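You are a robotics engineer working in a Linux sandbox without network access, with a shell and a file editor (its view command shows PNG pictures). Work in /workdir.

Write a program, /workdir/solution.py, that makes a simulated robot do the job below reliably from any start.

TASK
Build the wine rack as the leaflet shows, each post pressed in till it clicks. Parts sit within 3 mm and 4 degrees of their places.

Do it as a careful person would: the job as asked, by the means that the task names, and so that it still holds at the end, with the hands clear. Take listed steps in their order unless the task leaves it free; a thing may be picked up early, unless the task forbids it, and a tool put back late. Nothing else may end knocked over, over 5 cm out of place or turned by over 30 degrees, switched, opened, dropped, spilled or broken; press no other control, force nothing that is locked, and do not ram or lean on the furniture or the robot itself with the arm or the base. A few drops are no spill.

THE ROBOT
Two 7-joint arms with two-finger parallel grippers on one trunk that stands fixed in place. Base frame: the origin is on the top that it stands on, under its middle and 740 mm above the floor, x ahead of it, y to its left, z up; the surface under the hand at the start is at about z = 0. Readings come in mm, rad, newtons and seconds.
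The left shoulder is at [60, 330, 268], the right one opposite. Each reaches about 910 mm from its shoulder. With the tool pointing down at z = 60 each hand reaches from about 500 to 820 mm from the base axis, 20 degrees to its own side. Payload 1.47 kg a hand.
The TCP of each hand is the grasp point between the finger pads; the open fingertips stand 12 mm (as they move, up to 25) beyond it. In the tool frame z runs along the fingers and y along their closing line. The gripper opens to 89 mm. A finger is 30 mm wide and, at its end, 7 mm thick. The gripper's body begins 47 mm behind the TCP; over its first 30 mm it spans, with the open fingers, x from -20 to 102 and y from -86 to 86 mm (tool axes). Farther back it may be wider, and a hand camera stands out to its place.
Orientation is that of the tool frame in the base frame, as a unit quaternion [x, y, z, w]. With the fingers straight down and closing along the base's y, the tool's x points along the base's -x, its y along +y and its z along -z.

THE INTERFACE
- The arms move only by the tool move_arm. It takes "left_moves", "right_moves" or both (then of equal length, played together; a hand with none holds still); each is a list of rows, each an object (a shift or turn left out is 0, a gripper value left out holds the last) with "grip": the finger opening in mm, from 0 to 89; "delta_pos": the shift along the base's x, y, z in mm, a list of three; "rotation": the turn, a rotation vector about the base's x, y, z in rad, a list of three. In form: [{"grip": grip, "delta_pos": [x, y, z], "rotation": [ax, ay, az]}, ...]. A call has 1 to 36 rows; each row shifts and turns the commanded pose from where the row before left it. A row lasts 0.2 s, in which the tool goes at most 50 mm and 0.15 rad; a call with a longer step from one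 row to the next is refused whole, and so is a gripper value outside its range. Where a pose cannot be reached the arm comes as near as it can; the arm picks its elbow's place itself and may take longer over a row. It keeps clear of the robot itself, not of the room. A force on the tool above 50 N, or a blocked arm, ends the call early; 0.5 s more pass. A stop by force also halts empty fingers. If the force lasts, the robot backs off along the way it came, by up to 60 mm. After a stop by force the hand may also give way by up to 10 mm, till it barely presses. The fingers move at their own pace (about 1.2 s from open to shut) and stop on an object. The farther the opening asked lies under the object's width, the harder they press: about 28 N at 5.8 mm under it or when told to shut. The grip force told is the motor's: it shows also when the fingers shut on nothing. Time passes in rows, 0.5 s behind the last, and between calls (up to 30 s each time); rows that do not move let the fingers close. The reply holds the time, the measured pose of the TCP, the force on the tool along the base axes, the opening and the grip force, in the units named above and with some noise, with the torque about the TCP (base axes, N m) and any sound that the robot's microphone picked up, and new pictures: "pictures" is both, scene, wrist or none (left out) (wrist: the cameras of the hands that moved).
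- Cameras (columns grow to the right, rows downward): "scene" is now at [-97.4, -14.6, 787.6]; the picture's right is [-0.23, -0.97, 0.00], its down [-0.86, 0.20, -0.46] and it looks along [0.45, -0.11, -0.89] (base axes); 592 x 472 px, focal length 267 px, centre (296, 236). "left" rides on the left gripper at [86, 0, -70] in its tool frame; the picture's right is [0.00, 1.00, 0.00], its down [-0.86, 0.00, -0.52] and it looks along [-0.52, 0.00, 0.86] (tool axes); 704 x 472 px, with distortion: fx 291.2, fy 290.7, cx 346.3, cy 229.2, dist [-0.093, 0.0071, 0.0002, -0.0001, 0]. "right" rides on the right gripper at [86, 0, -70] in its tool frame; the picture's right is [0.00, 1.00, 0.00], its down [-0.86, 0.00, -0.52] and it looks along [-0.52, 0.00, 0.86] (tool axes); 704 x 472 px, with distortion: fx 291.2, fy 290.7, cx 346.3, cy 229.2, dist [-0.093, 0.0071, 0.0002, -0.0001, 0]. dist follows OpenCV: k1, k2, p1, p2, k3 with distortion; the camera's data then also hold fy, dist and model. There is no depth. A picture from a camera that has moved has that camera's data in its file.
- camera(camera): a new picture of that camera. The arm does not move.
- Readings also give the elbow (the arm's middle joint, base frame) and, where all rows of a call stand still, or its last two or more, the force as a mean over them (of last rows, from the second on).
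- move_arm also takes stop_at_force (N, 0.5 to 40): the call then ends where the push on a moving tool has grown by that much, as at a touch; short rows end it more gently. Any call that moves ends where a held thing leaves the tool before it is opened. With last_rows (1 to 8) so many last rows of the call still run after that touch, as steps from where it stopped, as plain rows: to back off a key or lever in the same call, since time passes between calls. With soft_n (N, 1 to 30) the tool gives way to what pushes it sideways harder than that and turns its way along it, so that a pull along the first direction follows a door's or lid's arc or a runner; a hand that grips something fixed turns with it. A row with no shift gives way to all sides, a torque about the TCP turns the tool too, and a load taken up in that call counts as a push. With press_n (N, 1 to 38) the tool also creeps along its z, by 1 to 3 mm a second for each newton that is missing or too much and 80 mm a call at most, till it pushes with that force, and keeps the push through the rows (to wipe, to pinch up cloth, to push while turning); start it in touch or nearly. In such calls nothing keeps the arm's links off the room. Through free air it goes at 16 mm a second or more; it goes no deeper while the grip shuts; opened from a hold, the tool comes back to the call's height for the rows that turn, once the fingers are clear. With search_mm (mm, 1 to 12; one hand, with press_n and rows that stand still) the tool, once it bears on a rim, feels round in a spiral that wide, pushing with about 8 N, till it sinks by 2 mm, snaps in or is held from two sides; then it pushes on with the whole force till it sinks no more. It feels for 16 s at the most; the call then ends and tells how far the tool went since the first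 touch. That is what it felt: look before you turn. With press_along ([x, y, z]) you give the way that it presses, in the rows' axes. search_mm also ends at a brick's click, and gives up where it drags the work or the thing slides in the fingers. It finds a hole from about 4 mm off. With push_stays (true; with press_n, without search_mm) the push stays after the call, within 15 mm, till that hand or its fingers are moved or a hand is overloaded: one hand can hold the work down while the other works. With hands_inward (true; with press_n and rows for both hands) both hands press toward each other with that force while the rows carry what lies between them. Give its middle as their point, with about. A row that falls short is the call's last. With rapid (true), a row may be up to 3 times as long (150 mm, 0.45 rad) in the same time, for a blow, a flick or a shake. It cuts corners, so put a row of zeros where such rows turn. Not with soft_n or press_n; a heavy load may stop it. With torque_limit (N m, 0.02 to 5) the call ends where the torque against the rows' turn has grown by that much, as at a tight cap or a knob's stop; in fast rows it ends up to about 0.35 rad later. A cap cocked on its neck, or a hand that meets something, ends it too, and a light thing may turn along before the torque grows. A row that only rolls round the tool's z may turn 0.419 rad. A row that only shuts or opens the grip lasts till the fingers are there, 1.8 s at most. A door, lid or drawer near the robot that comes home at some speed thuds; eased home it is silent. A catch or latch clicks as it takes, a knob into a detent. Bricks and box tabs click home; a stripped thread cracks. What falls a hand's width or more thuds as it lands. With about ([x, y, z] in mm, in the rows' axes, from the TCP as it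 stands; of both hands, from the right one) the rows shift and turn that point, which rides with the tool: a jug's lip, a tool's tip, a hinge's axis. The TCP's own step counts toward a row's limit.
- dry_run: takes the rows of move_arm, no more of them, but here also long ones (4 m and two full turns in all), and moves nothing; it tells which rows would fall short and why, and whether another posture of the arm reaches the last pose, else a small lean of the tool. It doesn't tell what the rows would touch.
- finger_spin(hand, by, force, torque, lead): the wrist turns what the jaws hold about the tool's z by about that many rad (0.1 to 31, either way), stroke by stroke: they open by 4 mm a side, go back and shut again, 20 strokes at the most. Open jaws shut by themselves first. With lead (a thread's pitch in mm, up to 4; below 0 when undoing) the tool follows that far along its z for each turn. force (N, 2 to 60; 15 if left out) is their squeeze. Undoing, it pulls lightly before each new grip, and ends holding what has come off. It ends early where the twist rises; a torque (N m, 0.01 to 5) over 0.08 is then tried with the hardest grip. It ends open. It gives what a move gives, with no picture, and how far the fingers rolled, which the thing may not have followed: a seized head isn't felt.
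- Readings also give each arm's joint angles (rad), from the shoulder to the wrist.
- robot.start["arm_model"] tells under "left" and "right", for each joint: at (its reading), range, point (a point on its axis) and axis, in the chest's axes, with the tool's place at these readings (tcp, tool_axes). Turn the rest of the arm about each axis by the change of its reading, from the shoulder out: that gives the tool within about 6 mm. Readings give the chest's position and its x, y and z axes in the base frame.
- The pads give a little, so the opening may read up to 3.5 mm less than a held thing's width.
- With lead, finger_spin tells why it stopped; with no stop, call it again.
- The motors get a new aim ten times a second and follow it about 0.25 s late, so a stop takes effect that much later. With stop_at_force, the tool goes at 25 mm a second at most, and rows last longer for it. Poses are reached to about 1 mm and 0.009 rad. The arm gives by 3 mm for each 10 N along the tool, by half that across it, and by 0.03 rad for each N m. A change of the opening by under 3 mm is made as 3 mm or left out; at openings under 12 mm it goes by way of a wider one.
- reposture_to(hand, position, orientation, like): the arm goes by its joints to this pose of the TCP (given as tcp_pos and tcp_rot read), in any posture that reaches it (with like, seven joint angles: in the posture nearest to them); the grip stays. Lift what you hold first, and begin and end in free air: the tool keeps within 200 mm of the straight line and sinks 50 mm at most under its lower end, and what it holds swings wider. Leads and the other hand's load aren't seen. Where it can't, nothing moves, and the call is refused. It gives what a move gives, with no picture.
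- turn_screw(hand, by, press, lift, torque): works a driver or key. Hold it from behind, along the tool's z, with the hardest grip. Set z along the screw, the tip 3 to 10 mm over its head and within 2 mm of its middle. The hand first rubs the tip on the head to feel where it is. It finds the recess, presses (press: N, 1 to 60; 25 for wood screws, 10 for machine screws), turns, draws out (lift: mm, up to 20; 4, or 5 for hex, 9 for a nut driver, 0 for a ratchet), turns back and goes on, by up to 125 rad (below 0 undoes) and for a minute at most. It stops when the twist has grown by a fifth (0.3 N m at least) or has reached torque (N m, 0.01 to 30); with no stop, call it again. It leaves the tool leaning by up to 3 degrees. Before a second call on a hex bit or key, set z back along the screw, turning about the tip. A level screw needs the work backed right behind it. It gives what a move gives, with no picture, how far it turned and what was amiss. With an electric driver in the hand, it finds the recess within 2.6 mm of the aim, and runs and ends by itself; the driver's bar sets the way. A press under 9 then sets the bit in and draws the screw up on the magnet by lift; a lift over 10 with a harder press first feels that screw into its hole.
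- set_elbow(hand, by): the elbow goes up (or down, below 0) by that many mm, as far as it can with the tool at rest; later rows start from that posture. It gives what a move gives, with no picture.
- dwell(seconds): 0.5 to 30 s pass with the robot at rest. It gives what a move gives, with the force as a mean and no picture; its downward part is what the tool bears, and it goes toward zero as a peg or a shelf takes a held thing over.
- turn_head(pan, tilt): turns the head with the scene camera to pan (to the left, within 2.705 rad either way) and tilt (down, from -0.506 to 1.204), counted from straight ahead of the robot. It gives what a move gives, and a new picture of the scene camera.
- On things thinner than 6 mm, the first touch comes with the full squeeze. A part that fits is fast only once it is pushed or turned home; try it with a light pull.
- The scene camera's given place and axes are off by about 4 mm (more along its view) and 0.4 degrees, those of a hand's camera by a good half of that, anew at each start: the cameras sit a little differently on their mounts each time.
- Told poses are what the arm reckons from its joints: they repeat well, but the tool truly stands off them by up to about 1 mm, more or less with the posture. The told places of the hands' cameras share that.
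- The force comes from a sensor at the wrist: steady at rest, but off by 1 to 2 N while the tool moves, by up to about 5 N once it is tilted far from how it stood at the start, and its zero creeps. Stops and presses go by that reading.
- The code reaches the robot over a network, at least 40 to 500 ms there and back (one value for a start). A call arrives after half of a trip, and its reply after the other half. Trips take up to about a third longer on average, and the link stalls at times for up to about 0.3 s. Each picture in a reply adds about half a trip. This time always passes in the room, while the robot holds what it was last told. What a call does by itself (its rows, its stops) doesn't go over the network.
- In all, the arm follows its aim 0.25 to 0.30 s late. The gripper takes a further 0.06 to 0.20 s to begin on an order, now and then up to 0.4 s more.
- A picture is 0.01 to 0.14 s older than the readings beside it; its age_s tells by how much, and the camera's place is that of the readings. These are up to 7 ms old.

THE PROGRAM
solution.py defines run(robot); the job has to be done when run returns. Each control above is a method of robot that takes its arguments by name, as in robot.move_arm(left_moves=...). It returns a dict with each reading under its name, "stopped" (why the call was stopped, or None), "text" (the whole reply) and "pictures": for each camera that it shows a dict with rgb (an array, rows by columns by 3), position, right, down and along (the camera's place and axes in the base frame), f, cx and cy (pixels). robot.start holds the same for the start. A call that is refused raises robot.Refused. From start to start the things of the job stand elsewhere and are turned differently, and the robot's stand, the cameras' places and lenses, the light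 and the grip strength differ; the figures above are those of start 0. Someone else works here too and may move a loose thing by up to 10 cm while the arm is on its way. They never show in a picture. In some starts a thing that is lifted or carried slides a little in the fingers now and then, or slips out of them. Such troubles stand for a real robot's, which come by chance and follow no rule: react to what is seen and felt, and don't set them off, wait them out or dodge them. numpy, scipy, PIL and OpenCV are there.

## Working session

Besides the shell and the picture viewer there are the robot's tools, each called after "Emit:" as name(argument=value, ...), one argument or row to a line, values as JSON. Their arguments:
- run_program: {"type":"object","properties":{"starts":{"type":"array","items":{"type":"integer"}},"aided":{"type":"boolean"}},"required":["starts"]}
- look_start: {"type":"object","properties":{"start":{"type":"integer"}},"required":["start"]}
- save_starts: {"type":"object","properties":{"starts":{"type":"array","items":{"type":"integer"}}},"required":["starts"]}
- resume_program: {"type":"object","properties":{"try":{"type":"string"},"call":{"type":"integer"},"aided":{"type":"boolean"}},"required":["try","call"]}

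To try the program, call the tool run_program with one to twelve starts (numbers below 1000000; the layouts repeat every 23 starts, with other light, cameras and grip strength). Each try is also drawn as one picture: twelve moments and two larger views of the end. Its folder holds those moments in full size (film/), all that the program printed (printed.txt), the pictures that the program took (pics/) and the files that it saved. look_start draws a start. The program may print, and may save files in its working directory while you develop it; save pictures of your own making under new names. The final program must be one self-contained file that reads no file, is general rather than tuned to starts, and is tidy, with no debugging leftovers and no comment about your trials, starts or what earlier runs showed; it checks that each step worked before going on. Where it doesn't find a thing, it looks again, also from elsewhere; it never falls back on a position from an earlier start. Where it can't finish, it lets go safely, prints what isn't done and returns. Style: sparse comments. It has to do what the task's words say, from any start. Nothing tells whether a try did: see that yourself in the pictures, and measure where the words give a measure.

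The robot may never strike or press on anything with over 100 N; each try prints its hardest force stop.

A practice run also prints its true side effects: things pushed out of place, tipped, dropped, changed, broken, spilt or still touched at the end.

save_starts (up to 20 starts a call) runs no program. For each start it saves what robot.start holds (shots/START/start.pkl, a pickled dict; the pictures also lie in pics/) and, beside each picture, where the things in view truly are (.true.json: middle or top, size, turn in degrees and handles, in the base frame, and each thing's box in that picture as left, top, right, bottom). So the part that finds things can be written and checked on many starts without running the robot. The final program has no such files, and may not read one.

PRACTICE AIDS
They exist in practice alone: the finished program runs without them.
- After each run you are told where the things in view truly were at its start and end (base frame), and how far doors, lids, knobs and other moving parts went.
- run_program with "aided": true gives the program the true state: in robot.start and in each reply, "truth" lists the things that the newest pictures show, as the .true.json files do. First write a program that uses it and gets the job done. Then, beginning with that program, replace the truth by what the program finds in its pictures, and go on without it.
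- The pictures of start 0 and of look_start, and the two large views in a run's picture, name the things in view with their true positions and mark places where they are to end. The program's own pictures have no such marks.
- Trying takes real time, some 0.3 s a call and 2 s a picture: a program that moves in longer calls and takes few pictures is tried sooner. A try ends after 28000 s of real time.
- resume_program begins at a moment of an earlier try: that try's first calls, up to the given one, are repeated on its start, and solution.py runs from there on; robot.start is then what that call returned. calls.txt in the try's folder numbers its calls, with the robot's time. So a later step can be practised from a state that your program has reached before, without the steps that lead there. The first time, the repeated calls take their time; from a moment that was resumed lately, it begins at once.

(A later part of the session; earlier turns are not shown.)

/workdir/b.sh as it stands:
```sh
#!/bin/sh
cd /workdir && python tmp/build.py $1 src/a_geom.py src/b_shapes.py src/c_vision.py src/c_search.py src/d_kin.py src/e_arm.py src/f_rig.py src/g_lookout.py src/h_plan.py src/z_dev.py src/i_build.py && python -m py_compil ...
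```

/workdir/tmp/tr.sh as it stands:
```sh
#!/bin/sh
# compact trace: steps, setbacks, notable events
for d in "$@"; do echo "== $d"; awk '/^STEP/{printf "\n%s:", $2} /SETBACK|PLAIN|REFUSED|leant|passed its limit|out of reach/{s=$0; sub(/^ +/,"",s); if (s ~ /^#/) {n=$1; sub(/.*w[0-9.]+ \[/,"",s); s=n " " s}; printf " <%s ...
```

```bash
cd /workdir; ./b.sh; for d in runs/033_*; do echo "== $d"; awk '/STEP 15/{f=1} f' $d/trace.txt | grep -v '^   #' | awk '/MISGRIP/{print; n=2; next} /MISPLACE|SETBACK|STEP|  pick/{print substr($0,1,100); next} /sits/{print; n=1; next} n>0{n--; if ($0 ~ /red|in hand/) print}' | cut -c1-125; done; sh tmp/tr.sh $(cd runs; ls -d 033_*) | sed -E 's/ \| [0-9]+: [lr]( thumb)*//g' | cut -c1-400
```

```text
2251 solution.py
== runs/033_start179
STEP 15 top bar call 432
  pick right [552.62  28.7   15.36  36.34   0.12   0.37] grasp [ 0.  0. 20.  0. -0.  0.] 44.0 1.26
MISGRIP 14
      red 16 0.8 [7.5]
    in hand [ 0.    0.04 -0.06  0.17 -0.01 -0.  ] 0.64 [-14.84  -0.01  -1.15   0.18  -0.75  -0.01] 0.82 69.0
MISPLACE 20.24
    sits [ 5.43 -1.   -0.2  -0.03 -1.06 -0.6 ] 0.72 0.69 99.0
      red 20 6.5 [21.5]
    sits [-0.15 -0.62 -0.97  0.04 -0.08  2.13] 0.64 0.58 586.0
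SETBACK the top bar doesn't sit
STEP 15 top bar call 478
  pick right [ 187.47 -114.69  263.67   91.5     0.02    2.52] grasp [ 0.  0. 20.  0. -0.  0.] 44.0 
    sits [ 0.27 -0.5   0.14 -0.56 -1.29 -0.1 ] 0.97 0.95 83.0
      red 0 5.5 [5.5]
STEP 16 top bar call 519
  pick right [ 228.73 -653.16   15.98   26.33   -0.63   -1.33] grasp [ 0.  0. 20.  0. -0.  0.] 44.0 
    sits [ 1.38 -0.74  0.01 -0.57 -0.54 -0.28] 0.95 0.94 83.0
      red 0 1.0 [1.]
== runs/033_start180
STEP 15 top bar call 345
  pick right [ 277.33 -457.12   17.37   55.81   -2.27    2.86] grasp [ 0.  0. 20.  0. -0.  0.] 44.0 
MISGRIP -9
      red 10 0.5 [5.]
    in hand [ 0.38  0.77 -0.02  0.19  0.02  0.02] 0.78 [-12.16   0.72   0.3    0.24   0.96   0.12] 0.85 73.0
    sits [-1.16 -1.25  0.26 -0.44 -1.73  0.1 ] 0.93 0.87 99.0
      red 0 0.0 [0.]
STEP 16 top bar call 389
  pick left [293.29 494.77  19.91  -0.03  -0.51   0.8 ] grasp [ 0.  0. 29.  0. -0.  0.] 44.0 2.59
MISPLACE 20.17
    sits [ 4.83 -0.67  2.87 -0.55  0.57 -0.49] 0.8 0.71 94.0
    sits [-1.21 -1.01 -1.01 -0.58 -0.12 -2.11] 0.61 0.55 513.0
SETBACK the top bar doesn't sit
STEP 16 top bar call 434
  pick left [195.6   53.01 262.73  83.2   -0.08   2.07] grasp [ 0.  0. 20.  0. -0.  0.] 44.0 0.18
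    sits [-1.71  0.39  1.98 -0.29  0.32  0.52] 0.94 0.92 83.0
      red -2 0.6 [1.5]
== runs/033_start181
STEP 15 top bar call 401
  pick right [ 277.94 -578.82   13.89  166.26    0.36    0.16] grasp [ 0.  0. 20.  0. -0.  0.] 44.0 
MISGRIP -9
      red 10 0.5 [5.]
    in hand [-0.    0.16 -0.08 -0.02  0.01  0.  ] 0.67 [-11.62   0.13  -1.4   -0.07   0.28   0.02] 0.81 67.0
MISPLACE -20.81
    sits [-5.05  1.88  2.69  0.09 -0.97  0.74] 0.63 0.61 99.0
    sits [-5.23  1.43 -0.53 -0.04  0.05  0.03] 0.64 0.6 555.0
SETBACK the top bar doesn't sit
STEP 15 top bar call 448
  pick left [392.81 -69.12 263.6   52.09  -0.12  -0.13] grasp [ 0.  0. 20.  0. -0.  0.] 44.0 0.59
    sits [-4.48  0.33  1.73  0.02 -1.39  0.02] 0.92 0.92 88.0
      red 0 1.0 [1.]
STEP 16 top bar call 490
  pick left [341.62 395.84  18.16  -0.15  -0.1    0.36] grasp [ 0.  0. 29.  0. -0.  0.] 44.0 2.57
    sits [ 0.04  0.31  0.86 -0.31 -0.99  0.05] 0.95 0.93 83.0
      red 0 0.5 [0.5]
== runs/033_start182
STEP 15 top bar call 347
  pick right [368.05 110.4   14.97 167.37   0.32   0.14] grasp [25.  0. 20.  0. -0.  0.] 44.0 2.57
MISGRIP -14
      red 14 1.2 [7.5]
    in hand [ 0.    0.05  0.01 -0.03 -0.    0.  ] 0.8 [-13.82   0.07  -0.34  -0.04  -0.4    0.03] 0.91 68.0
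MISPLACE -20.24
    sits [-2.93 -1.3   1.99 -0.84 -0.84  0.33] 0.79 0.76 83.0
      red -20 1.0 [15.5]
    sits [-0.22 -1.41 -1.4  -0.81  0.11 -0.92] 0.66 0.61 524.0
      red -20 3.5 [75.5]
SETBACK the top bar doesn't sit
STEP 15 top bar call 395
  pick right [ 364.95 -239.39  263.16  155.46   -0.09    0.17] grasp [ 0.  0. 20.  0. -0.  0.] 44.0 
    sits [-2.38 -0.29  1.29 -0.2  -0.17 -0.07] 0.91 0.9 83.0
      red 0 0.0 [0.]
STEP 16 top bar call 435
  pick right [ 342.34 -574.72   19.12   -0.35   -0.46    0.96] grasp [ 0.  0. 29.  0. -0.  0.] 44.0 
    sits [ 0.34 -0.81  0.55  0.07 -0.86 -0.04] 0.98 0.97 83.0
      red 0 0.5 [0.5]
== runs/033_start183
STEP 15 top bar call 346
  pick left [226.33 633.47  15.12  22.09  -0.17   1.71] grasp [ 0.  0. 20.  0. -0.  0.] 44.0 1.59
MISGRIP 9
      red 10 0.5 [4.]
    in hand [ 0.01 -0.16 -0.01 -0.16  0.   -0.  ] 0.75 [-9.95 -0.12 -0.09 -0.18  0.13  0.  ] 0.81 65.0
    sits [-4.45 -0.08  2.3  -0.1  -0.5  -0.19] 0.88 0.85 83.0
      red -2 1.1 [2.]
STEP 16 top bar call 389
  pick right [ 493.3  -318.7    16.11   81.32   -0.91   -1.66] grasp [25.  0. 20.  0. -0.  0.] 35.0 
MISPLACE 19.45
    sits [-0.43 -0.62  2.61  0.11 -0.44  0.06] 0.81 0.78 77.0
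      red 20 2.0 [9.5]
    sits [ 0.51 -0.64 -1.64  0.32 -0.02 -0.11] 0.65 0.54 577.0
SETBACK the top bar doesn't sit
STEP 16 top bar call 437
  pick left [315.58 139.9  263.41 132.09   0.    -1.15] grasp [ 0.  0. 20.  0. -0.  0.] 44.0 0.68
    sits [-4.68 -0.29  2.46 -0.06 -1.45 -0.01] 0.89 0.87 88.0
      red 0 0.5 [0.5]
== runs/033_start184
STEP 15 top bar call 349
  pick right [ 294.39 -710.36   15.96   42.17   -0.54   -2.05] grasp [ 0.  0. 20.  0. -0.  0.] 44.0 
MISGRIP 30
      red 30 1.5 [13.5]
    in hand [-0.72  0.4   0.01 -0.   -0.    0.01] 0.58 [-31.23   0.35  -0.11   0.08  -0.78   0.03] 0.78 61.0
MISPLACE 19.79
    sits [ 2.28  0.2   1.88  0.11  1.71 -0.4 ] 0.68 0.69 99.0
      red 20 2.0 [17.]
    sits [ 0.01  0.73 -0.43  0.12 -0.27  2.87] 0.65 0.63 471.0
SETBACK the top bar doesn't sit
STEP 15 top bar call 396
  pick right [ 259.02 -270.08  263.3   148.94    0.18    2.78] grasp [ 0.  0. 20.  0. -0.  0.] 44.0 
    sits [-0.53  0.6   0.33  0.11 -1.3  -0.54] 0.96 0.92 83.0
      red 2 0.1 [1.5]
STEP 16 top bar call 436
  pick right [277.47 330.22  10.36  25.21  -0.43 -88.18] grasp [ 25.  25.   7.   0.   0. -90.] 40.0 
    sits [ 0.26  0.93  0.16 -0.27  0.75 -0.12] 0.94 0.92 88.0
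      red 0 1.0 [1.]
== runs/033_start185
STEP 15 top bar call 375
  pick left [259.97 521.65  18.71  31.32   2.43  -1.72] grasp [ 0.  0. 29.  0. -0.  0.] 44.0 2.45
MISGRIP -30
      red -28 1.4 [21.]
    in hand [-0.04  0.57  0.03  0.2  -0.02  0.01] 0.64 [28.07  0.69  0.56  0.27 -0.07  0.16] 0.97 58.0
    sits [ 0.47 -0.03  0.99 -0.37  1.88 -0.43] 0.88 0.86 88.0
      red 0 1.0 [1.]
STEP 16 top bar call 419
  pick right [ 369.25 -478.09   15.59  142.06    0.14  179.93] grasp [-25.  -0. -15.   0.   0. 180.]
MISPLACE 18.81
    sits [-0.3  -1.51  0.41  0.18 -1.31  0.17] 0.79 0.78 83.0
      red 20 1.0 [15.5]
    sits [ 1.11 -1.03  0.25  0.16 -0.08  1.32] 0.63 0.6 589.0
SETBACK the top bar doesn't sit
STEP 16 top bar call 480
  pick left [208.   191.13 264.22   3.45   0.13  -0.57] grasp [ 0.  0. 20.  0. -0.  0.] 44.0 0.47
    sits [-0.67 -0.17  0.27 -0.28 -0.16 -0.04] 0.94 0.95 83.0
      red 0 1.0 [1.]
== runs/033_start186
STEP 15 top bar call 348
  pick left [546.41 263.43  12.52  24.1   -0.18  -0.09] grasp [ 0.  0. 20.  0. -0.  0.] 44.0 0.93
MISGRIP 30
      red 32 1.6 [14.]
    in hand [ 0.01  0.26 -0.06  0.04 -0.02  0.  ] 0.52 [-31.37   0.21  -1.65  -0.02  -0.03   0.04] 0.82 57.0
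    sits [-0.31  1.25 -1.74  0.37 -0.19 -0.04] 0.88 0.83 99.0
      red 0 1.0 [1.]
STEP 16 top bar call 392
  pick right [ 430.11 -624.05   15.94   25.13    0.07  178.13] grasp [ 25.  -0. -15.   0.   0. 180.]
MISPLACE -20.15
    sits [-0.04  0.44 -0.13  0.2  -2.23  0.07] 0.88 0.87 75.0
      red -18 1.9 [7.]
    sits [-4.91  0.75 -0.5   0.14  0.54  0.58] 0.74 0.68 496.0
SETBACK the top bar doesn't sit
STEP 16 top bar call 465
  pick left [146.8  -30.51 264.29  64.57  -0.27   0.11] grasp [ 0.  0. 20.  0. -0.  0.] 44.0 0.64
    sits [-2.5   0.11 -0.58  0.32 -2.3   0.47] 0.95 0.9 83.0
      red 0 1.0 [1.]
== 033_start179
 <PLAIN neck rail> search <SETBACK the top bar doesn't sit> search thumb thumb
== 033_start180
 search search <SETBACK the top bar doesn't sit>
== 033_start181
 search <SETBACK a neck rail is not where it was> search <SETBACK the bottle rail slipped out of the right hand> <SETBACK the top bar doesn't sit>
== 033_start182
 search search <SETBACK the top bar doesn't sit>
== 033_start183
 <SETBACK the top bar doesn't sit>
== 033_start184
 search rack(-2,-2,1.0°) search search search search <SETBACK the top bar doesn't sit>
== 033_start185
 <SETBACK a bottle rail is not where it was> search search search <SETBACK the top bar doesn't sit>
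== 033_start186
 search search search thumb thumb <SETBACK the top bar doesn't sit>
```

```bash
cd /workdir; cp -r src src_v8; tail -3 solution.py
```

```text
def run(robot):
    Builder(robot).build()
```

Emit:
run_program(
  starts=[187,188,189,190,191,192,193,194,195,196,197,198],
)

```text
start 187: the program ran to its end; ended at 704 s after 450 calls; force stops 0; side effects: none; picture: runs/034_start187/film.png
truly, at the start (base frame, mm): wine rack base middle [261.0, 117.0, 18.0], turned -10.0 degrees; neck rail middle [335.0, 274.0, 18.0], turned 0.0 degrees; bottle rail middle [373.0, -117.0, 18.0], turned -34.0 degrees; neck rail middle [384.0, 321.0, 18.0], turned -2.0 degrees; bottle rail middle [517.0, -203.0, 18.0], turned -92.0 degrees; neck rail middle [310.0, 378.0, 18.0], turned 2.0 degrees; bottle rail middle [291.0, -249.0, 18.0], turned 8.0 degrees; top bar middle [183.0, 528.0, 16.0], turned 110.0 degrees; top bar middle [429.0, -439.0, 11.0], turned 105.0 degrees; rack post middle [245.0, 435.0, 51.0], turned -90.0 degrees; rack post middle [310.0, 435.0, 51.0], turned -90.0 degrees; rack post middle [245.0, -315.0, 51.0], turned -90.0 degrees; rack post middle [310.0, -315.0, 51.0], turned -90.0 degrees; rack post middle [375.0, 435.0, 51.0], turned -90.0 degrees; rack post middle [440.0, 435.0, 51.0], turned -90.0 degrees; rack post middle [375.0, -315.0, 51.0], turned -90.0 degrees
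truly, at the end (base frame, mm): wine rack base middle [262.0, 117.0, 18.0], turned -10.0 degrees; neck rail middle [273.0, 182.0, 40.0], turned -10.0 degrees; bottle rail middle [250.0, 54.0, 40.0], turned -10.0 degrees; neck rail middle [273.0, 181.0, 142.0], turned -10.0 degrees; bottle rail middle [250.0, 53.0, 142.0], turned -10.0 degrees; neck rail middle [273.0, 181.0, 244.0], turned -10.0 degrees; bottle rail middle [250.0, 54.0, 244.0], turned -10.0 degrees; top bar middle [370.0, 98.0, 264.0], turned -10.0 degrees; top bar middle [153.0, 137.0, 264.0], turned -10.0 degrees; rack post middle [165.0, 201.0, 91.0], turned -168.0 degrees; rack post middle [142.0, 73.0, 91.0], turned -175.0 degrees; rack post middle [358.0, 34.0, 193.0], turned -99.0 degrees; rack post middle [381.0, 162.0, 193.0], turned -41.0 degrees; rack post middle [381.0, 162.0, 91.0], turned -118.0 degrees; rack post middle [358.0, 34.0, 91.0], turned 173.0 degrees; rack post middle [165.0, 201.0, 193.0], turned 164.0 degrees
The wine rack is built.

start 188: the program ran to its end; ended at 769 s after 471 calls; force stops 0; side effects: none; picture: runs/034_start188/film.png
truly, at the start (base frame, mm): wine rack base middle [338.0, 130.0, 18.0], turned -73.0 degrees; neck rail middle [290.0, 331.0, 18.0], turned 3.0 degrees; bottle rail middle [142.0, 119.0, 18.0], turned 76.0 degrees; neck rail middle [333.0, 382.0, 18.0], turned 3.0 degrees; bottle rail middle [359.0, -123.0, 18.0], turned 4.0 degrees; neck rail middle [208.0, 448.0, 18.0], turned 1.0 degrees; bottle rail middle [136.0, -151.0, 18.0], turned 95.0 degrees; top bar middle [410.0, 668.0, 16.0], turned 99.0 degrees; top bar middle [335.0, -373.0, 16.0], turned 99.0 degrees; rack post middle [245.0, 535.0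, 51.0], turned -90.0 degrees; rack post middle [310.0, 535.0, 51.0], turned -90.0 degrees; rack post middle [245.0, -215.0, 51.0], turned -90.0 degrees; rack post middle [310.0, -215.0, 51.0], turned -90.0 degrees; rack post middle [375.0, 535.0, 51.0], turned -90.0 degrees; rack post middle [440.0, 535.0, 51.0], turned -90.0 degrees; rack post middle [375.0, -215.0, 51.0], turned -90.0 degrees
truly, at the end (base frame, mm): wine rack base middle [330.0, 130.0, 18.0], turned -74.0 degrees; neck rail middle [392.0, 148.0, 142.0], turned -74.0 degrees; bottle rail middle [267.0, 112.0, 40.0], turned 106.0 degrees; neck rail middle [393.0, 148.0, 40.0], turned -74.0 degrees; bottle rail middle [267.0, 111.0, 142.0], turned 106.0 degrees; neck rail middle [392.0, 149.0, 244.0], turned -73.0 degrees; bottle rail middle [267.0, 111.0, 244.0], turned 106.0 degrees; top bar middle [361.0, 24.0, 264.0], turned 107.0 degrees; top bar middle [298.0, 235.0, 264.0], turned -73.0 degrees; rack post middle [424.0, 43.0, 193.0], turned -154.0 degrees; rack post middle [298.0, 6.0, 193.0], turned -168.0 degrees; rack post middle [423.0, 42.0, 91.0], turned -76.0 degrees; rack post middle [237.0, 217.0, 91.0], turned -7.0 degrees; rack post middle [361.0, 254.0, 193.0], turned -149.0 degrees; rack post middle [236.0, 217.0, 193.0], turned -147.0 degrees; rack post middle [362.0, 254.0, 91.0], turned -9.0 degrees
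The wine rack is built.

start 189: the program ran to its end; ended at 984 s after 531 calls; force stops 0; side effects: none; picture: runs/034_start189/film.png
truly, at the start (base frame, mm): wine rack base middle [280.0, 85.0, 18.0], turned -69.0 degrees; neck rail middle [528.0, 151.0, 18.0], turned -57.0 degrees; bottle rail middle [262.0, -107.0, 18.0], turned -1.0 degrees; neck rail middle [357.0, 580.0, 18.0], turned 158.0 degrees; bottle rail middle [237.0, -200.0, 18.0], turned -1.0 degrees; neck rail middle [601.0, 363.0, 18.0], turned 171.0 degrees; bottle rail middle [302.0, -265.0, 18.0], turned -5.0 degrees; top bar middle [343.0, 495.0, 20.0], turned -90.0 degrees; top bar middle [269.0, -436.0, 11.0], turned -60.0 degrees; rack post middle [245.0, 435.0, 51.0], turned -90.0 degrees; rack post middle [310.0, 435.0, 51.0], turned -90.0 degrees; rack post middle [245.0, -315.0, 51.0], turned -90.0 degrees; rack post middle [310.0, -315.0, 51.0], turned -90.0 degrees; rack post middle [375.0, 435.0, 51.0], turned -90.0 degrees; rack post middle [440.0, 435.0, 51.0], turned -90.0 degrees; rack post middle [375.0, -315.0, 51.0], turned -90.0 degrees
truly, at the end (base frame, mm): wine rack base middle [278.0, 84.0, 18.0], turned -68.0 degrees; neck rail middle [339.0, 108.0, 40.0], turned -68.0 degrees; bottle rail middle [218.0, 60.0, 40.0], turned -68.0 degrees; neck rail middle [339.0, 107.0, 142.0], turned 112.0 degrees; bottle rail middle [218.0, 60.0, 142.0], turned 112.0 degrees; neck rail middle [339.0, 107.0, 244.0], turned 112.0 degrees; bottle rail middle [218.0, 60.0, 244.0], turned 112.0 degrees; top bar middle [319.0, -19.0, 264.0], turned 111.0 degrees; top bar middle [237.0, 186.0, 264.0], turned 111.0 degrees; rack post middle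 [177.0, 162.0, 193.0], turned -149.0 degrees; rack post middle [258.0, -42.0, 193.0], turned -159.0 degrees; rack post middle [177.0, 162.0, 91.0], turned -68.0 degrees; rack post middle [298.0, 210.0, 91.0], turned -36.0 degrees; rack post middle [380.0, 5.0, 193.0], turned -116.0 degrees; rack post middle [298.0, 209.0, 193.0], turned -128.0 degrees; rack post middle [258.0, -42.0, 91.0], turned -36.0 degrees
The wine rack is built.

start 190: the program ran to its end; ended at 725 s after 459 calls; force stops 0; side effects: none; picture: runs/034_start190/film.png
truly, at the start (base frame, mm): wine rack base middle [471.0, 110.0, 18.0], turned 179.0 degrees; neck rail middle [331.0, 245.0, 18.0], turned 6.0 degrees; bottle rail middle [382.0, -90.0, 18.0], turned 164.0 degrees; neck rail middle [306.0, 337.0, 18.0], turned -164.0 degrees; bottle rail middle [356.0, -176.0, 18.0], turned 178.0 degrees; neck rail middle [551.0, 350.0, 18.0], turned 62.0 degrees; bottle rail middle [314.0, -251.0, 18.0], turned -3.0 degrees; top bar middle [381.0, 575.0, 16.0], turned 107.0 degrees; top bar middle [324.0, -459.0, 18.0], turned -28.0 degrees; rack post middle [245.0, 435.0, 51.0], turned -90.0 degrees; rack post middle [310.0, 435.0, 51.0], turned -90.0 degrees; rack post middle [245.0, -315.0, 51.0], turned -90.0 degrees; rack post middle [310.0, -315.0, 51.0], turned -90.0 degrees; rack post middle [375.0, 435.0, 51.0], turned -90.0 degrees; rack post middle [440.0, 435.0, 51.0], turned -90.0 degrees; rack post middle [375.0, -315.0, 51.0], turned -90.0 degrees
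truly, at the end (base frame, mm): wine rack base middle [471.0, 110.0, 18.0], turned 179.0 degrees; neck rail middle [470.0, 45.0, 40.0], turned -1.0 degrees; bottle rail middle [472.0, 175.0, 40.0], turned 179.0 degrees; neck rail middle [470.0, 44.0, 142.0], turned 179.0 degrees; bottle rail middle [472.0, 175.0, 142.0], turned 179.0 degrees; neck rail middle [470.0, 45.0, 244.0], turned -1.0 degrees; bottle rail middle [472.0, 175.0, 244.0], turned -1.0 degrees; top bar middle [361.0, 112.0, 264.0], turned -1.0 degrees; top bar middle [580.0, 107.0, 264.0], turned -1.0 degrees; rack post middle [582.0, 173.0, 193.0], turned -145.0 degrees; rack post middle [362.0, 177.0, 193.0], turned -139.0 degrees; rack post middle [360.0, 47.0, 193.0], turned -39.0 degrees; rack post middle [580.0, 42.0, 91.0], turned -119.0 degrees; rack post middle [582.0, 173.0, 91.0], turned -137.0 degrees; rack post middle [580.0, 42.0, 193.0], turned -133.0 degrees; rack post middle [362.0, 177.0, 91.0], turned -50.0 degrees
The wine rack is built.

start 191: the program ran to its end; ended at 697 s after 448 calls; force stops 0; side effects: none; picture: runs/034_start191/film.png
truly, at the start (base frame, mm): wine rack base middle [206.0, -84.0, 18.0], turned 67.0 degrees; neck rail middle [414.0, -1.0, 18.0], turned 93.0 degrees; bottle rail middle [483.0, 36.0, 18.0], turned -81.0 degrees; neck rail middle [221.0, 174.0, 18.0], turned 180.0 degrees; bottle rail middle [340.0, -285.0, 18.0], turned -8.0 degrees; neck rail middle [471.0, 263.0, 18.0], turned 12.0 degrees; bottle rail middle [416.0, -356.0, 18.0], turned 179.0 degrees; top bar middle [401.0, 495.0, 16.0], turned 70.0 degrees; top bar middle [342.0, -475.0, 20.0], turned -90.0 degrees; rack post middle [245.0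, 335.0, 51.0], turned -90.0 degrees; rack post middle [310.0, 335.0, 51.0], turned -90.0 degrees; rack post middle [310.0, -415.0, 51.0], turned -90.0 degrees; rack post middle [375.0, 335.0, 51.0], turned -90.0 degrees; rack post middle [440.0, 335.0, 51.0], turned -90.0 degrees; rack post middle [375.0, -415.0, 51.0], turned -90.0 degrees; rack post middle [440.0, -415.0, 51.0], turned -90.0 degrees
truly, at the end (base frame, mm): wine rack base middle [204.0, -85.0, 18.0], turned 68.0 degrees; neck rail middle [264.0, -109.0, 40.0], turned 68.0 degrees; bottle rail middle [144.0, -61.0, 142.0], turned -112.0 degrees; neck rail middle [264.0, -109.0, 142.0], turned -112.0 degrees; bottle rail middle [144.0, -61.0, 40.0], turned 68.0 degrees; neck rail middle [264.0, -110.0, 244.0], turned -112.0 degrees; bottle rail middle [144.0, -62.0, 244.0], turned -112.0 degrees; top bar middle [162.0, -188.0, 264.0], turned 68.0 degrees; top bar middle [246.0, 16.0, 264.0], turned 68.0 degrees; rack post middle [306.0, -7.0, 193.0], turned -159.0 degrees; rack post middle [102.0, -163.0, 193.0], turned -72.0 degrees; rack post middle [185.0, 41.0, 193.0], turned -1.0 degrees; rack post middle [185.0, 41.0, 91.0], turned 18.0 degrees; rack post middle [223.0, -211.0, 193.0], turned -157.0 degrees; rack post middle [223.0, -211.0, 91.0], turned -148.0 degrees; rack post middle [306.0, -7.0, 91.0], turned -107.0 degrees
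The wine rack is built.

start 192: the program ran to its end; ended at 647 s after 474 calls; force stops 0; side effects: none; picture: runs/034_start192/film.png
truly, at the start (base frame, mm): wine rack base middle [296.0, 175.0, 18.0], turned 175.0 degrees; neck rail middle [317.0, 336.0, 18.0], turned 11.0 degrees; bottle rail middle [351.0, -12.0, 18.0], turned 15.0 degrees; neck rail middle [245.0, 411.0, 18.0], turned -7.0 degrees; bottle rail middle [120.0, -83.0, 18.0], turned 73.0 degrees; neck rail middle [297.0, 472.0, 18.0], turned -1.0 degrees; bottle rail middle [354.0, -116.0, 18.0], turned 11.0 degrees; top bar middle [343.0, 595.0, 20.0], turned -90.0 degrees; top bar middle [323.0, -341.0, 16.0], turned 104.0 degrees; rack post middle [245.0, 535.0, 51.0], turned -90.0 degrees; rack post middle [310.0, 535.0, 51.0], turned -90.0 degrees; rack post middle [245.0, -215.0, 51.0], turned -90.0 degrees; rack post middle [310.0, -215.0, 51.0], turned -90.0 degrees; rack post middle [375.0, 535.0, 51.0], turned -90.0 degrees; rack post middle [440.0, 535.0, 51.0], turned -90.0 degrees; rack post middle [375.0, -215.0, 51.0], turned -90.0 degrees
truly, at the end (base frame, mm): wine rack base middle [296.0, 176.0, 18.0], turned 175.0 degrees; neck rail middle [302.0, 240.0, 40.0], turned -5.0 degrees; bottle rail middle [290.0, 111.0, 40.0], turned -5.0 degrees; neck rail middle [302.0, 240.0, 142.0], turned -5.0 degrees; bottle rail middle [290.0, 111.0, 142.0], turned -5.0 degrees; neck rail middle [301.0, 241.0, 244.0], turned -5.0 degrees; bottle rail middle [289.0, 111.0, 244.0], turned -5.0 degrees; top bar middle [405.0, 166.0, 264.0], turned 174.0 degrees; top bar middle [185.0, 185.0, 264.0], turned 175.0 degrees; rack post middle [411.0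, 231.0, 91.0], turned -144.0 degrees; rack post middle [192.0, 250.0, 91.0], turned -78.0 degrees; rack post middle [400.0, 102.0, 91.0], turned -83.0 degrees; rack post middle [180.0, 120.0, 193.0], turned -94.0 degrees; rack post middle [180.0, 120.0, 91.0], turned -176.0 degrees; rack post middle [411.0, 230.0, 193.0], turned -127.0 degrees; rack post middle [192.0, 250.0, 193.0], turned 23.0 degrees
The wine rack is built.

start 193: the program ran to its end; ended at 656 s after 447 calls; force stops 0; side effects: none; picture: runs/034_start193/film.png
truly, at the start (base frame, mm): wine rack base middle [257.0, -35.0, 18.0], turned -134.0 degrees; neck rail middle [267.0, 163.0, 18.0], turned -5.0 degrees; bottle rail middle [305.0, -238.0, 18.0], turned -4.0 degrees; neck rail middle [350.0, 212.0, 18.0], turned 0.0 degrees; bottle rail middle [353.0, -305.0, 18.0], turned 0.0 degrees; neck rail middle [315.0, 262.0, 18.0], turned -3.0 degrees; bottle rail middle [389.0, -361.0, 18.0], turned 0.0 degrees; top bar middle [602.0, 269.0, 16.0], turned 30.0 degrees; top bar middle [371.0, -581.0, 16.0], turned -50.0 degrees; rack post middle [245.0, 335.0, 51.0], turned -90.0 degrees; rack post middle [310.0, 335.0, 51.0], turned -90.0 degrees; rack post middle [310.0, -415.0, 51.0], turned -90.0 degrees; rack post middle [375.0, 335.0, 51.0], turned -90.0 degrees; rack post middle [440.0, 335.0, 51.0], turned -90.0 degrees; rack post middle [375.0, -415.0, 51.0], turned -90.0 degrees; rack post middle [440.0, -415.0, 51.0], turned -90.0 degrees
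truly, at the end (base frame, mm): wine rack base middle [257.0, -35.0, 18.0], turned -134.0 degrees; neck rail middle [304.0, -80.0, 40.0], turned -134.0 degrees; bottle rail middle [211.0, 11.0, 142.0], turned 46.0 degrees; neck rail middle [304.0, -80.0, 142.0], turned 46.0 degrees; bottle rail middle [210.0, 10.0, 40.0], turned 46.0 degrees; neck rail middle [304.0, -79.0, 244.0], turned 46.0 degrees; bottle rail middle [211.0, 11.0, 244.0], turned 46.0 degrees; top bar middle [181.0, -113.0, 264.0], turned 46.0 degrees; top bar middle [333.0, 45.0, 264.0], turned -134.0 degrees; rack post middle [380.0, -1.0, 193.0], turned -123.0 degrees; rack post middle [228.0, -159.0, 193.0], turned 133.0 degrees; rack post middle [287.0, 90.0, 193.0], turned -25.0 degrees; rack post middle [380.0, -1.0, 91.0], turned -12.0 degrees; rack post middle [287.0, 90.0, 91.0], turned -100.0 degrees; rack post middle [134.0, -69.0, 193.0], turned 171.0 degrees; rack post middle [134.0, -69.0, 91.0], turned -2.0 degrees
The wine rack is built.

start 194: the program ran to its end; ended at 778 s after 455 calls; force stops 0; side effects: none; picture: runs/034_start194/film.png
truly, at the start (base frame, mm): wine rack base middle [389.0, 255.0, 18.0], turned -3.0 degrees; neck rail middle [436.0, 404.0, 18.0], turned -177.0 degrees; bottle rail middle [319.0, -94.0, 18.0], turned -4.0 degrees; neck rail middle [190.0, 85.0, 18.0], turned 91.0 degrees; bottle rail middle [300.0, -142.0, 18.0], turned 0.0 degrees; bottle rail middle [319.0, -197.0, 18.0], turned 1.0 degrees; top bar middle [322.0, 629.0, 18.0], turned -27.0 degrees; top bar middle [292.0, -325.0, 20.0], turned -90.0 degrees; rack post middle [195.0, 485.0, 51.0], turned -90.0 degrees; rack post middle [260.0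, 485.0, 51.0], turned -90.0 degrees; rack post middle [195.0, -265.0, 51.0], turned -90.0 degrees; rack post middle [260.0, -265.0, 51.0], turned -90.0 degrees; rack post middle [325.0, 485.0, 51.0], turned -90.0 degrees; rack post middle [390.0, 485.0, 51.0], turned -90.0 degrees; rack post middle [325.0, -265.0, 51.0], turned -90.0 degrees; rack post middle [390.0, -265.0, 51.0], turned -90.0 degrees
truly, at the end (base frame, mm): wine rack base middle [389.0, 255.0, 18.0], turned -3.0 degrees; neck rail middle [386.0, 190.0, 40.0], turned 177.0 degrees; bottle rail middle [393.0, 319.0, 142.0], turned -3.0 degrees; neck rail middle [386.0, 190.0, 142.0], turned -3.0 degrees; bottle rail middle [393.0, 319.0, 40.0], turned -3.0 degrees; neck rail middle [386.0, 190.0, 244.0], turned 177.0 degrees; bottle rail middle [393.0, 320.0, 244.0], turned -3.0 degrees; top bar middle [280.0, 261.0, 264.0], turned 176.0 degrees; top bar middle [499.0, 250.0, 264.0], turned -3.0 degrees; rack post middle [503.0, 314.0, 193.0], turned -126.0 degrees; rack post middle [283.0, 325.0, 193.0], turned -134.0 degrees; rack post middle [496.0, 184.0, 193.0], turned -38.0 degrees; rack post middle [283.0, 325.0, 91.0], turned -7.0 degrees; rack post middle [503.0, 314.0, 91.0], turned -126.0 degrees; rack post middle [276.0, 195.0, 193.0], turned -156.0 degrees; rack post middle [276.0, 195.0, 91.0], turned -61.0 degrees
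The wine rack is built.

start 195: the program ran to its end; ended at 613 s after 431 calls; force stops 0; side effects: none; picture: runs/034_start195/film.png
truly, at the start (base frame, mm): wine rack base middle [405.0, 136.0, 18.0], turned 92.0 degrees; neck rail middle [292.0, 316.0, 18.0], turned -176.0 degrees; bottle rail middle [248.0, 13.0, 18.0], turned -91.0 degrees; neck rail middle [288.0, 397.0, 18.0], turned -9.0 degrees; bottle rail middle [134.0, -99.0, 18.0], turned 110.0 degrees; neck rail middle [315.0, 466.0, 18.0], turned -2.0 degrees; bottle rail middle [502.0, -281.0, 18.0], turned -85.0 degrees; top bar middle [354.0, 693.0, 16.0], turned 91.0 degrees; top bar middle [306.0, -364.0, 16.0], turned 100.0 degrees; rack post middle [245.0, 535.0, 51.0], turned -90.0 degrees; rack post middle [310.0, 535.0, 51.0], turned -90.0 degrees; rack post middle [245.0, -215.0, 51.0], turned -90.0 degrees; rack post middle [310.0, -215.0, 51.0], turned -90.0 degrees; rack post middle [375.0, 535.0, 51.0], turned -90.0 degrees; rack post middle [440.0, 535.0, 51.0], turned -90.0 degrees; rack post middle [375.0, -215.0, 51.0], turned -90.0 degrees
truly, at the end (base frame, mm): wine rack base middle [405.0, 136.0, 18.0], turned 92.0 degrees; neck rail middle [470.0, 139.0, 40.0], turned 92.0 degrees; bottle rail middle [340.0, 134.0, 40.0], turned -88.0 degrees; neck rail middle [470.0, 138.0, 142.0], turned -88.0 degrees; bottle rail middle [341.0, 134.0, 142.0], turned 92.0 degrees; neck rail middle [470.0, 138.0, 244.0], turned -88.0 degrees; bottle rail middle [341.0, 134.0, 244.0], turned -88.0 degrees; top bar middle [410.0, 26.0, 264.0], turned 92.0 degrees; top bar middle [401.0, 246.0, 264.0], turned -88.0 degrees; rack post middle [466.0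, 248.0, 91.0], turned -85.0 degrees; rack post middle [336.0, 244.0, 91.0], turned -102.0 degrees; rack post middle [345.0, 24.0, 91.0], turned -74.0 degrees; rack post middle [336.0, 244.0, 193.0], turned -54.0 degrees; rack post middle [474.0, 28.0, 193.0], turned -161.0 degrees; rack post middle [345.0, 24.0, 193.0], turned -168.0 degrees; rack post middle [466.0, 248.0, 193.0], turned -81.0 degrees
The wine rack is built.

start 196: the program ran to its end; ended at 818 s after 559 calls; force stops 0; side effects: none; picture: runs/034_start196/film.png
truly, at the start (base frame, mm): wine rack base middle [462.0, 7.0, 18.0], turned 2.0 degrees; neck rail middle [442.0, 142.0, 18.0], turned 175.0 degrees; bottle rail middle [365.0, -201.0, 18.0], turned -19.0 degrees; neck rail middle [486.0, 205.0, 18.0], turned -173.0 degrees; bottle rail middle [386.0, -329.0, 18.0], turned -8.0 degrees; neck rail middle [390.0, 275.0, 18.0], turned -178.0 degrees; bottle rail middle [176.0, -125.0, 18.0], turned 105.0 degrees; top bar middle [141.0, 54.0, 16.0], turned -68.0 degrees; rack post middle [245.0, 335.0, 51.0], turned -90.0 degrees; rack post middle [310.0, 335.0, 51.0], turned -90.0 degrees; rack post middle [245.0, -415.0, 51.0], turned -90.0 degrees; rack post middle [310.0, -415.0, 51.0], turned -90.0 degrees; rack post middle [375.0, 335.0, 51.0], turned -90.0 degrees; rack post middle [440.0, 335.0, 51.0], turned -90.0 degrees; rack post middle [375.0, -415.0, 51.0], turned -90.0 degrees; rack post middle [440.0, -415.0, 51.0], turned -90.0 degrees
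truly, at the end (base frame, mm): wine rack base middle [460.0, 7.0, 18.0], turned 2.0 degrees; neck rail middle [462.0, -58.0, 142.0], turned -178.0 degrees; bottle rail middle [457.0, 72.0, 40.0], turned 2.0 degrees; neck rail middle [462.0, -58.0, 40.0], turned -178.0 degrees; bottle rail middle [457.0, 72.0, 142.0], turned 2.0 degrees; neck rail middle [461.0, -57.0, 244.0], turned -178.0 degrees; bottle rail middle [456.0, 72.0, 244.0], turned -178.0 degrees; top bar middle [349.0, 3.0, 264.0], turned 2.0 degrees; top bar middle [568.0, 12.0, 264.0], turned -178.0 degrees; rack post middle [347.0, 68.0, 193.0], turned -113.0 degrees; rack post middle [572.0, -54.0, 91.0], turned -125.0 degrees; rack post middle [567.0, 76.0, 193.0], turned 123.0 degrees; rack post middle [572.0, -54.0, 193.0], turned -71.0 degrees; rack post middle [352.0, -62.0, 91.0], turned -150.0 degrees; rack post middle [347.0, 68.0, 91.0], turned -164.0 degrees; rack post middle [352.0, -62.0, 193.0], turned -30.0 degrees
The wine rack is built.

start 197: the program ran to its end; ended at 851 s after 577 calls; force stops 0; side effects: none; picture: runs/034_start197/film.png
truly, at the start (base frame, mm): wine rack base middle [426.0, -10.0, 18.0], turned 84.0 degrees; neck rail middle [240.0, 445.0, 18.0], turned 36.0 degrees; bottle rail middle [343.0, -215.0, 18.0], turned -11.0 degrees; neck rail middle [439.0, 223.0, 18.0], turned 152.0 degrees; bottle rail middle [332.0, -298.0, 18.0], turned 4.0 degrees; neck rail middle [194.0, 32.0, 18.0], turned -50.0 degrees; bottle rail middle [357.0, -353.0, 18.0], turned -5.0 degrees; top bar middle [454.0, 464.0, 16.0], turned -112.0 degrees; top bar middle [327.0, -570.0, 11.0], turned 121.0 degrees; rack post middle [245.0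, 335.0, 51.0], turned -90.0 degrees; rack post middle [310.0, 335.0, 51.0], turned -90.0 degrees; rack post middle [245.0, -415.0, 51.0], turned -90.0 degrees; rack post middle [310.0, -415.0, 51.0], turned -90.0 degrees; rack post middle [375.0, 335.0, 51.0], turned -90.0 degrees; rack post middle [440.0, 335.0, 51.0], turned -90.0 degrees; rack post middle [375.0, -415.0, 51.0], turned -90.0 degrees
truly, at the end (base frame, mm): wine rack base middle [426.0, -10.0, 18.0], turned 84.0 degrees; neck rail middle [490.0, -16.0, 142.0], turned 84.0 degrees; bottle rail middle [361.0, -3.0, 40.0], turned 84.0 degrees; neck rail middle [490.0, -16.0, 40.0], turned 84.0 degrees; bottle rail middle [361.0, -2.0, 142.0], turned 84.0 degrees; neck rail middle [490.0, -15.0, 244.0], turned -96.0 degrees; bottle rail middle [361.0, -2.0, 244.0], turned 85.0 degrees; top bar middle [437.0, 101.0, 264.0], turned 84.0 degrees; top bar middle [415.0, -118.0, 264.0], turned 84.0 degrees; rack post middle [501.0, 94.0, 193.0], turned -120.0 degrees; rack post middle [372.0, 107.0, 193.0], turned -96.0 degrees; rack post middle [351.0, -112.0, 193.0], turned -37.0 degrees; rack post middle [480.0, -125.0, 193.0], turned -60.0 degrees; rack post middle [479.0, -125.0, 91.0], turned -129.0 degrees; rack post middle [501.0, 94.0, 91.0], turned -128.0 degrees; rack post middle [372.0, 107.0, 91.0], turned -48.0 degrees
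The wine rack is built.

start 198: the program ran to its end; ended at 742 s after 551 calls; force stops 0; side effects: none; picture: runs/034_start198/film.png
truly, at the start (base frame, mm): wine rack base middle [339.0, 108.0, 18.0], turned -87.0 degrees; neck rail middle [138.0, 80.0, 18.0], turned -95.0 degrees; bottle rail middle [335.0, -65.0, 18.0], turned 1.0 degrees; neck rail middle [269.0, 344.0, 18.0], turned 23.0 degrees; bottle rail middle [520.0, -190.0, 18.0], turned 89.0 degrees; neck rail middle [341.0, 640.0, 18.0], turned 4.0 degrees; bottle rail middle [88.0, -168.0, 18.0], turned -153.0 degrees; top bar middle [343.0, 545.0, 20.0], turned -90.0 degrees; top bar middle [360.0, -435.0, 16.0], turned 48.0 degrees; rack post middle [245.0, 485.0, 51.0], turned -90.0 degrees; rack post middle [310.0, 485.0, 51.0], turned -90.0 degrees; rack post middle [245.0, -265.0, 51.0], turned -90.0 degrees; rack post middle [310.0, -265.0, 51.0], turned -90.0 degrees; rack post middle [375.0, 485.0, 51.0], turned -90.0 degrees; rack post middle [440.0, 485.0, 51.0], turned -90.0 degrees; rack post middle [375.0, -265.0, 51.0], turned -90.0 degrees
truly, at the end (base frame, mm): wine rack base middle [338.0, 108.0, 18.0], turned -87.0 degrees; neck rail middle [403.0, 111.0, 40.0], turned -87.0 degrees; bottle rail middle [273.0, 104.0, 40.0], turned 93.0 degrees; neck rail middle [404.0, 111.0, 142.0], turned 93.0 degrees; bottle rail middle [273.0, 104.0, 142.0], turned 94.0 degrees; neck rail middle [404.0, 111.0, 244.0], turned -86.0 degrees; bottle rail middle [274.0, 104.0, 244.0], turned 93.0 degrees; top bar middle [345.0, -2.0, 264.0], turned 93.0 degrees; top bar middle [332.0, 218.0, 264.0], turned -87.0 degrees; rack post middle [266.0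, 214.0, 193.0], turned -161.0 degrees; rack post middle [410.0, 1.0, 193.0], turned -153.0 degrees; rack post middle [267.0, 214.0, 91.0], turned -45.0 degrees; rack post middle [397.0, 221.0, 193.0], turned -136.0 degrees; rack post middle [280.0, -6.0, 193.0], turned -171.0 degrees; rack post middle [280.0, -6.0, 91.0], turned -46.0 degrees; rack post middle [410.0, 2.0, 91.0], turned -66.0 degrees
The wine rack is built.
```

```bash
cd /workdir; sh tmp/tr.sh $(cd runs; ls -d 034_*) | sed -E 's/ \| [0-9]+: [lr]( thumb)*//g' | cut -c1-500
```

```text
== 034_start187
 search <REFUSED [ 436.88 -228.59  226.97 -172.19   30.74  114.75] [ 1.13 -0.49> <REFUSED [ 436.88 -228.59  226.97 -172.19   30.74  114.75] [ 1.13 -0.49> thumb thumb
== 034_start188
 search rack(-8,-0,-0.9°) search <SETBACK the bottle rail slipped out of the left hand> search
== 034_start189
 search rack(-0,-3,1.0°) search search search <PLAIN neck rail> search search
== 034_start190
 search search search search <SETBACK the top bar doesn't sit> | 16: thumb thumb
== 034_start191
 search search search search rack(-2,-2,0.9°) search
== 034_start192
 search <SETBACK a neck rail is not where it was> <REFUSED [ 264.42  112.92  264.59   -4.97   -0.12 -180.  ] [ 0.82 -0.62> <REFUSED [ 264.42  112.92  264.59   -4.97   -0.12 -180.  ] [ 0.82 -0.62> <REFUSED [ 278.51   45.78  166.41  -39.33    3.78 -158.3 ] [ 0.16 -0.22> <REFUSED [ 328.89   72.71  302.24  -15.94  -10.56 -171.29] [ 0.51 -0.45> <REFUSED [ 215.3    28.52  178.78  -38.53    1.85 -159.31] [ 0.38 -0.31> <REFUSED [ 340.53  119.44  261.19  -24.04  -12.59 -154.12] [ 0.41 -0.48> <SETBACK the
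== 034_start193
 search search
== 034_start194
 <SETBACK a neck rail is not where it was> search search search search search search search
== 034_start195
 search search thumb thumb
== 034_start196
 <SETBACK a neck rail is not where it was> search search rack(-2,2,-0.2°) <PLAIN bottle rail> rack(0,3,0.0°) rack(-0,-4,-0.1°) rack(-2,2,0.1°) <REFUSED [569.17  12.08 396.11 -88.11  -0.24 179.97] [ 0.57  0.64 -0.03> <REFUSED [569.17  12.08 396.11 -88.11  -0.24 179.97] [ 0.57  0.64 -0.03> <REFUSED [508.84  -5.62 437.29 -97.47  -4.05 176.97] [ 0.59  0.52  0.02> <REFUSED [569.17  12.08 396.11 -88.11  -0.24 179.97] [ 0.57  0.64 -0.03> search thumb thumb
== 034_start197
 <PLAIN neck rail> search <SETBACK a neck rail is not where it was> search search rack(2,-1,0.0°) thumb thumb search thumb thumb
== 034_start198
 <PLAIN bottle rail> search
```

```bash
cd /workdir; awk '/STEP 16/{f=1} f' runs/034_start190/trace.txt | grep -v '^   #' | grep -v 'bearer\|  bear' | cut -c1-170 | tail -32; for s in 187 192 196; do echo == $s; grep -n 'REFUSED\|SETBACK' runs/034_start$s/trace.txt | cut -c1-400; done
```

```text
STEP 16 top bar call 393
  pick right [ 320.93 -457.21   17.24   62.27   -2.18    1.3 ] grasp [ 0.    0.   24.15  0.   30.    0.  ] 44.0 1.14
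      red 0 0.0 [0.]
    confirm top bar [ 323.1  -457.28   17.22   62.17   -2.26    1.35] [ 2.17 -0.06 -0.02] 0.98 0.98 88.0
      red 0 0.0 [0.]
    confirm top bar [ 323.36 -457.34   17.21   62.1    -2.11    1.35] [ 0.26 -0.06 -0.01] 0.97 0.97 77.0
      red 0 0.0 [0.]
    in hand [-0.16 -0.4   0.03  0.13 -0.01 -0.04] 0.94 [-0.09 -0.46  0.81  0.12 -0.32 -0.16] 0.95 45.0
      red 0 0.0 [0.]
    in hand [-0.13 -0.47 -0.01  0.07  0.   -0.03] 0.89 [-0.03 -0.48 -0.65  0.02  0.01 -0.11] 0.9 44.0
    rack [ 0.31  0.46 -0.74] 0.29 0.7 641.0
      red 0 0.0 [0.]
    in hand [-0.13 -0.38 -0.01  0.04 -0.   -0.02] 0.89 [ 0.19 -0.44 -0.8  -0.   -0.3  -0.09] 0.89 43.0
    rack [-0.01  0.16  0.16] 0.04 0.78 612.0
    down [-0.69  0.22  1.49 -0.12  0.52 -0.09] [-0.8  0.   0.6] [] 
    pressed [-8.37 -0.43  9.79  0.43  0.16  0.1 ] [0.5 1.  2.1] [] 
    rack [-0.26 -0.81 -1.11] -0.1 0.75 682.0
    sits [ 0.88  0.41  1.58 -0.16 -3.19  0.06] 0.96 0.9 88.0
    rack [1.55 0.14 1.63] -0.08 0.7 4786.5
    sits [ 0.72  0.5  -0.93 -0.22 -0.07 -3.47] 0.61 0.56 575.0
SETBACK the top bar doesn't sit
    rack [0.19 0.12 0.16] 0.0 0.62 4646.5
      red 0 22.0 [22.]
      red 0 5.0 [5.]
      red 0 4.0 [4.]
   identify top bar [581.5  108.49 273.8   89.26  -0.55  -0.13] [581.88 107.52 263.27  88.69  -0.22  -3.29] [0.12 0.   0.06 0.05 0.64 0.43 0.41 0.34 0.44 0.33 0.44 0.52] 
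STEP 16 top bar call 441
    thumb [ 0.33  1.   -2.27 -0.05 -0.34 -0.2 ] [-0.1 -0.1 -0.2] []
    thumb [ 0.22  0.37 -1.91  0.12 -0.03 -0.12] [ 0.   0.3 -0.2] []
== 187
640:   REFUSED [ 436.88 -228.59  226.97 -172.19   30.74  114.75] [ 1.13 -0.49 -1.36  2.5   0.85  1.07  1.94] [-0.09 -0.08 -0.18  2.38 -0.02  0.85 -0.43] it found no way there; nothing moved
641:   REFUSED [ 436.88 -228.59  226.97 -172.19   30.74  114.75] [ 1.13 -0.49 -1.36  2.5   0.85  1.07  1.94] [-0.09 -0.08 -0.18  2.38 -0.02  0.85 -0.43] it found no way there; nothing moved
== 192
296:SETBACK a neck rail is not where it was
361:   REFUSED [ 264.42  112.92  264.59   -4.97   -0.12 -180.  ] [ 0.82 -0.62 -0.    2.49 -0.    1.27  0.73] [-0.29  0.11  1.57  2.28 -0.41  0.87  0.15] it found no way there; nothing moved
362:   REFUSED [ 264.42  112.92  264.59   -4.97   -0.12 -180.  ] [ 0.82 -0.62 -0.    2.49 -0.    1.27  0.73] [-0.29  0.11  1.57  2.28 -0.41  0.87  0.15] it found no way there; nothing moved
363:   REFUSED [ 278.51   45.78  166.41  -39.33    3.78 -158.3 ] [ 0.16 -0.22  0.91  2.38 -0.17  1.1   0.44] [-0.29  0.11  1.57  2.28 -0.41  0.87  0.15] it found no way there; nothing moved
364:   REFUSED [ 328.89   72.71  302.24  -15.94  -10.56 -171.29] [ 0.51 -0.45  0.33  2.27 -0.09  1.22  0.57] [-0.29  0.11  1.57  2.28 -0.41  0.87  0.15] it found no way there; nothing moved
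365:   REFUSED [ 215.3    28.52  178.78  -38.53    1.85 -159.31] [ 0.38 -0.31  0.84  2.4  -0.07  1.16  0.54] [-0.29  0.11  1.57  2.28 -0.41  0.87  0.15] it found no way there; nothing moved
366:   REFUSED [ 340.53  119.44  261.19  -24.04  -12.59 -154.12] [ 0.41 -0.48  0.47  2.43 -0.32  1.16  0.59] [-0.29  0.11  1.57  2.28 -0.41  0.87  0.15] it found no way there; nothing moved
367:SETBACK the left arm found no free way
371:   REFUSED [ 254.28   41.8   187.03  -41.07   14.87 -157.54] [-0.13 -0.17  1.23  2.22 -0.13  1.36  0.35] [-0.57  0.35  2.06  1.95 -0.51  1.4   0.23] it found no way there; nothing moved
372:   REFUSED [ 254.28   41.8   187.03  -41.07   14.87 -157.54] [-0.13 -0.17  1.23  2.22 -0.13  1.36  0.35] [-0.57  0.35  2.06  1.95 -0.51  1.4   0.23] it found no way there; nothing moved
374:   REFUSED [ 249.2    38.29  202.49  -37.87   14.4  -158.9 ] [-0.11 -0.2   1.19  2.18 -0.06  1.4   0.35] [-0.52  0.28  1.98  1.89 -0.38  1.49  0.24] it found no way there; nothing moved
376:   REFUSED [ 301.44   65.52  219.7   -25.42    7.99 -160.08] [-0.09 -0.25  0.99  2.2  -0.05  1.35  0.41] [-0.48  0.17  1.59  1.92 -0.35  1.4   0.35] it found no way there; nothing moved
377:   REFUSED [ 375.93   72.31  248.23  -24.38    5.39 -160.84] [-0.31 -0.13  1.1   2.04 -0.17  1.37  0.39] [-0.48  0.17  1.59  1.92 -0.35  1.4   0.35] it found no way there; nothing moved
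378:   REFUSED [ 310.05   83.38  188.35  -21.94   14.42 -166.25] [-0.14 -0.15  0.95  2.22 -0.    1.33  0.38] [-0.48  0.17  1.59  1.92 -0.35  1.4   0.35] it found no way there; nothing moved
379:SETBACK the left arm found no free way
382:   REFUSED [ 322.59   36.83  269.33 -118.42   18.13  175.77] [ 0.11 -0.17  0.82  2.04 -0.13  1.42 -1.11] [-0.43  0.13  1.58  1.69 -0.3   1.61  0.31] it found no way there; nothing moved
383:   REFUSED [ 322.59   36.83  269.33 -118.42   18.13  175.77] [ 0.11 -0.17  0.82  2.04 -0.13  1.42 -1.11] [-0.43  0.13  1.58  1.69 -0.3   1.61  0.31] it found no way there; nothing moved
== 196
70:SETBACK a neck rail is not where it was
794:   REFUSED [569.17  12.08 396.11 -88.11  -0.24 179.97] [ 0.57  0.64 -0.03  0.65  0.02  1.85 -0.99] [ 0.72  0.37  0.07  1.26  1.13  1.14 -0.55] it found no way there; nothing moved
795:   REFUSED [569.17  12.08 396.11 -88.11  -0.24 179.97] [ 0.57  0.64 -0.03  0.65  0.02  1.85 -0.99] [ 0.72  0.37  0.07  1.26  1.13  1.14 -0.55] it found no way there; nothing moved
796:   REFUSED [508.84  -5.62 437.29 -97.47  -4.05 176.97] [ 0.59  0.52  0.02  0.71  0.08  1.92 -1.07] [ 0.72  0.37  0.07  1.26  1.13  1.14 -0.55] it found no way there; nothing moved
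798:   REFUSED [569.17  12.08 396.11 -88.11  -0.24 179.97] [ 0.57  0.64 -0.03  0.65  0.02  1.85 -0.99] [ 0.68  0.39  0.1   1.02  0.74  1.23 -0.67] it found no way there; nothing moved
```

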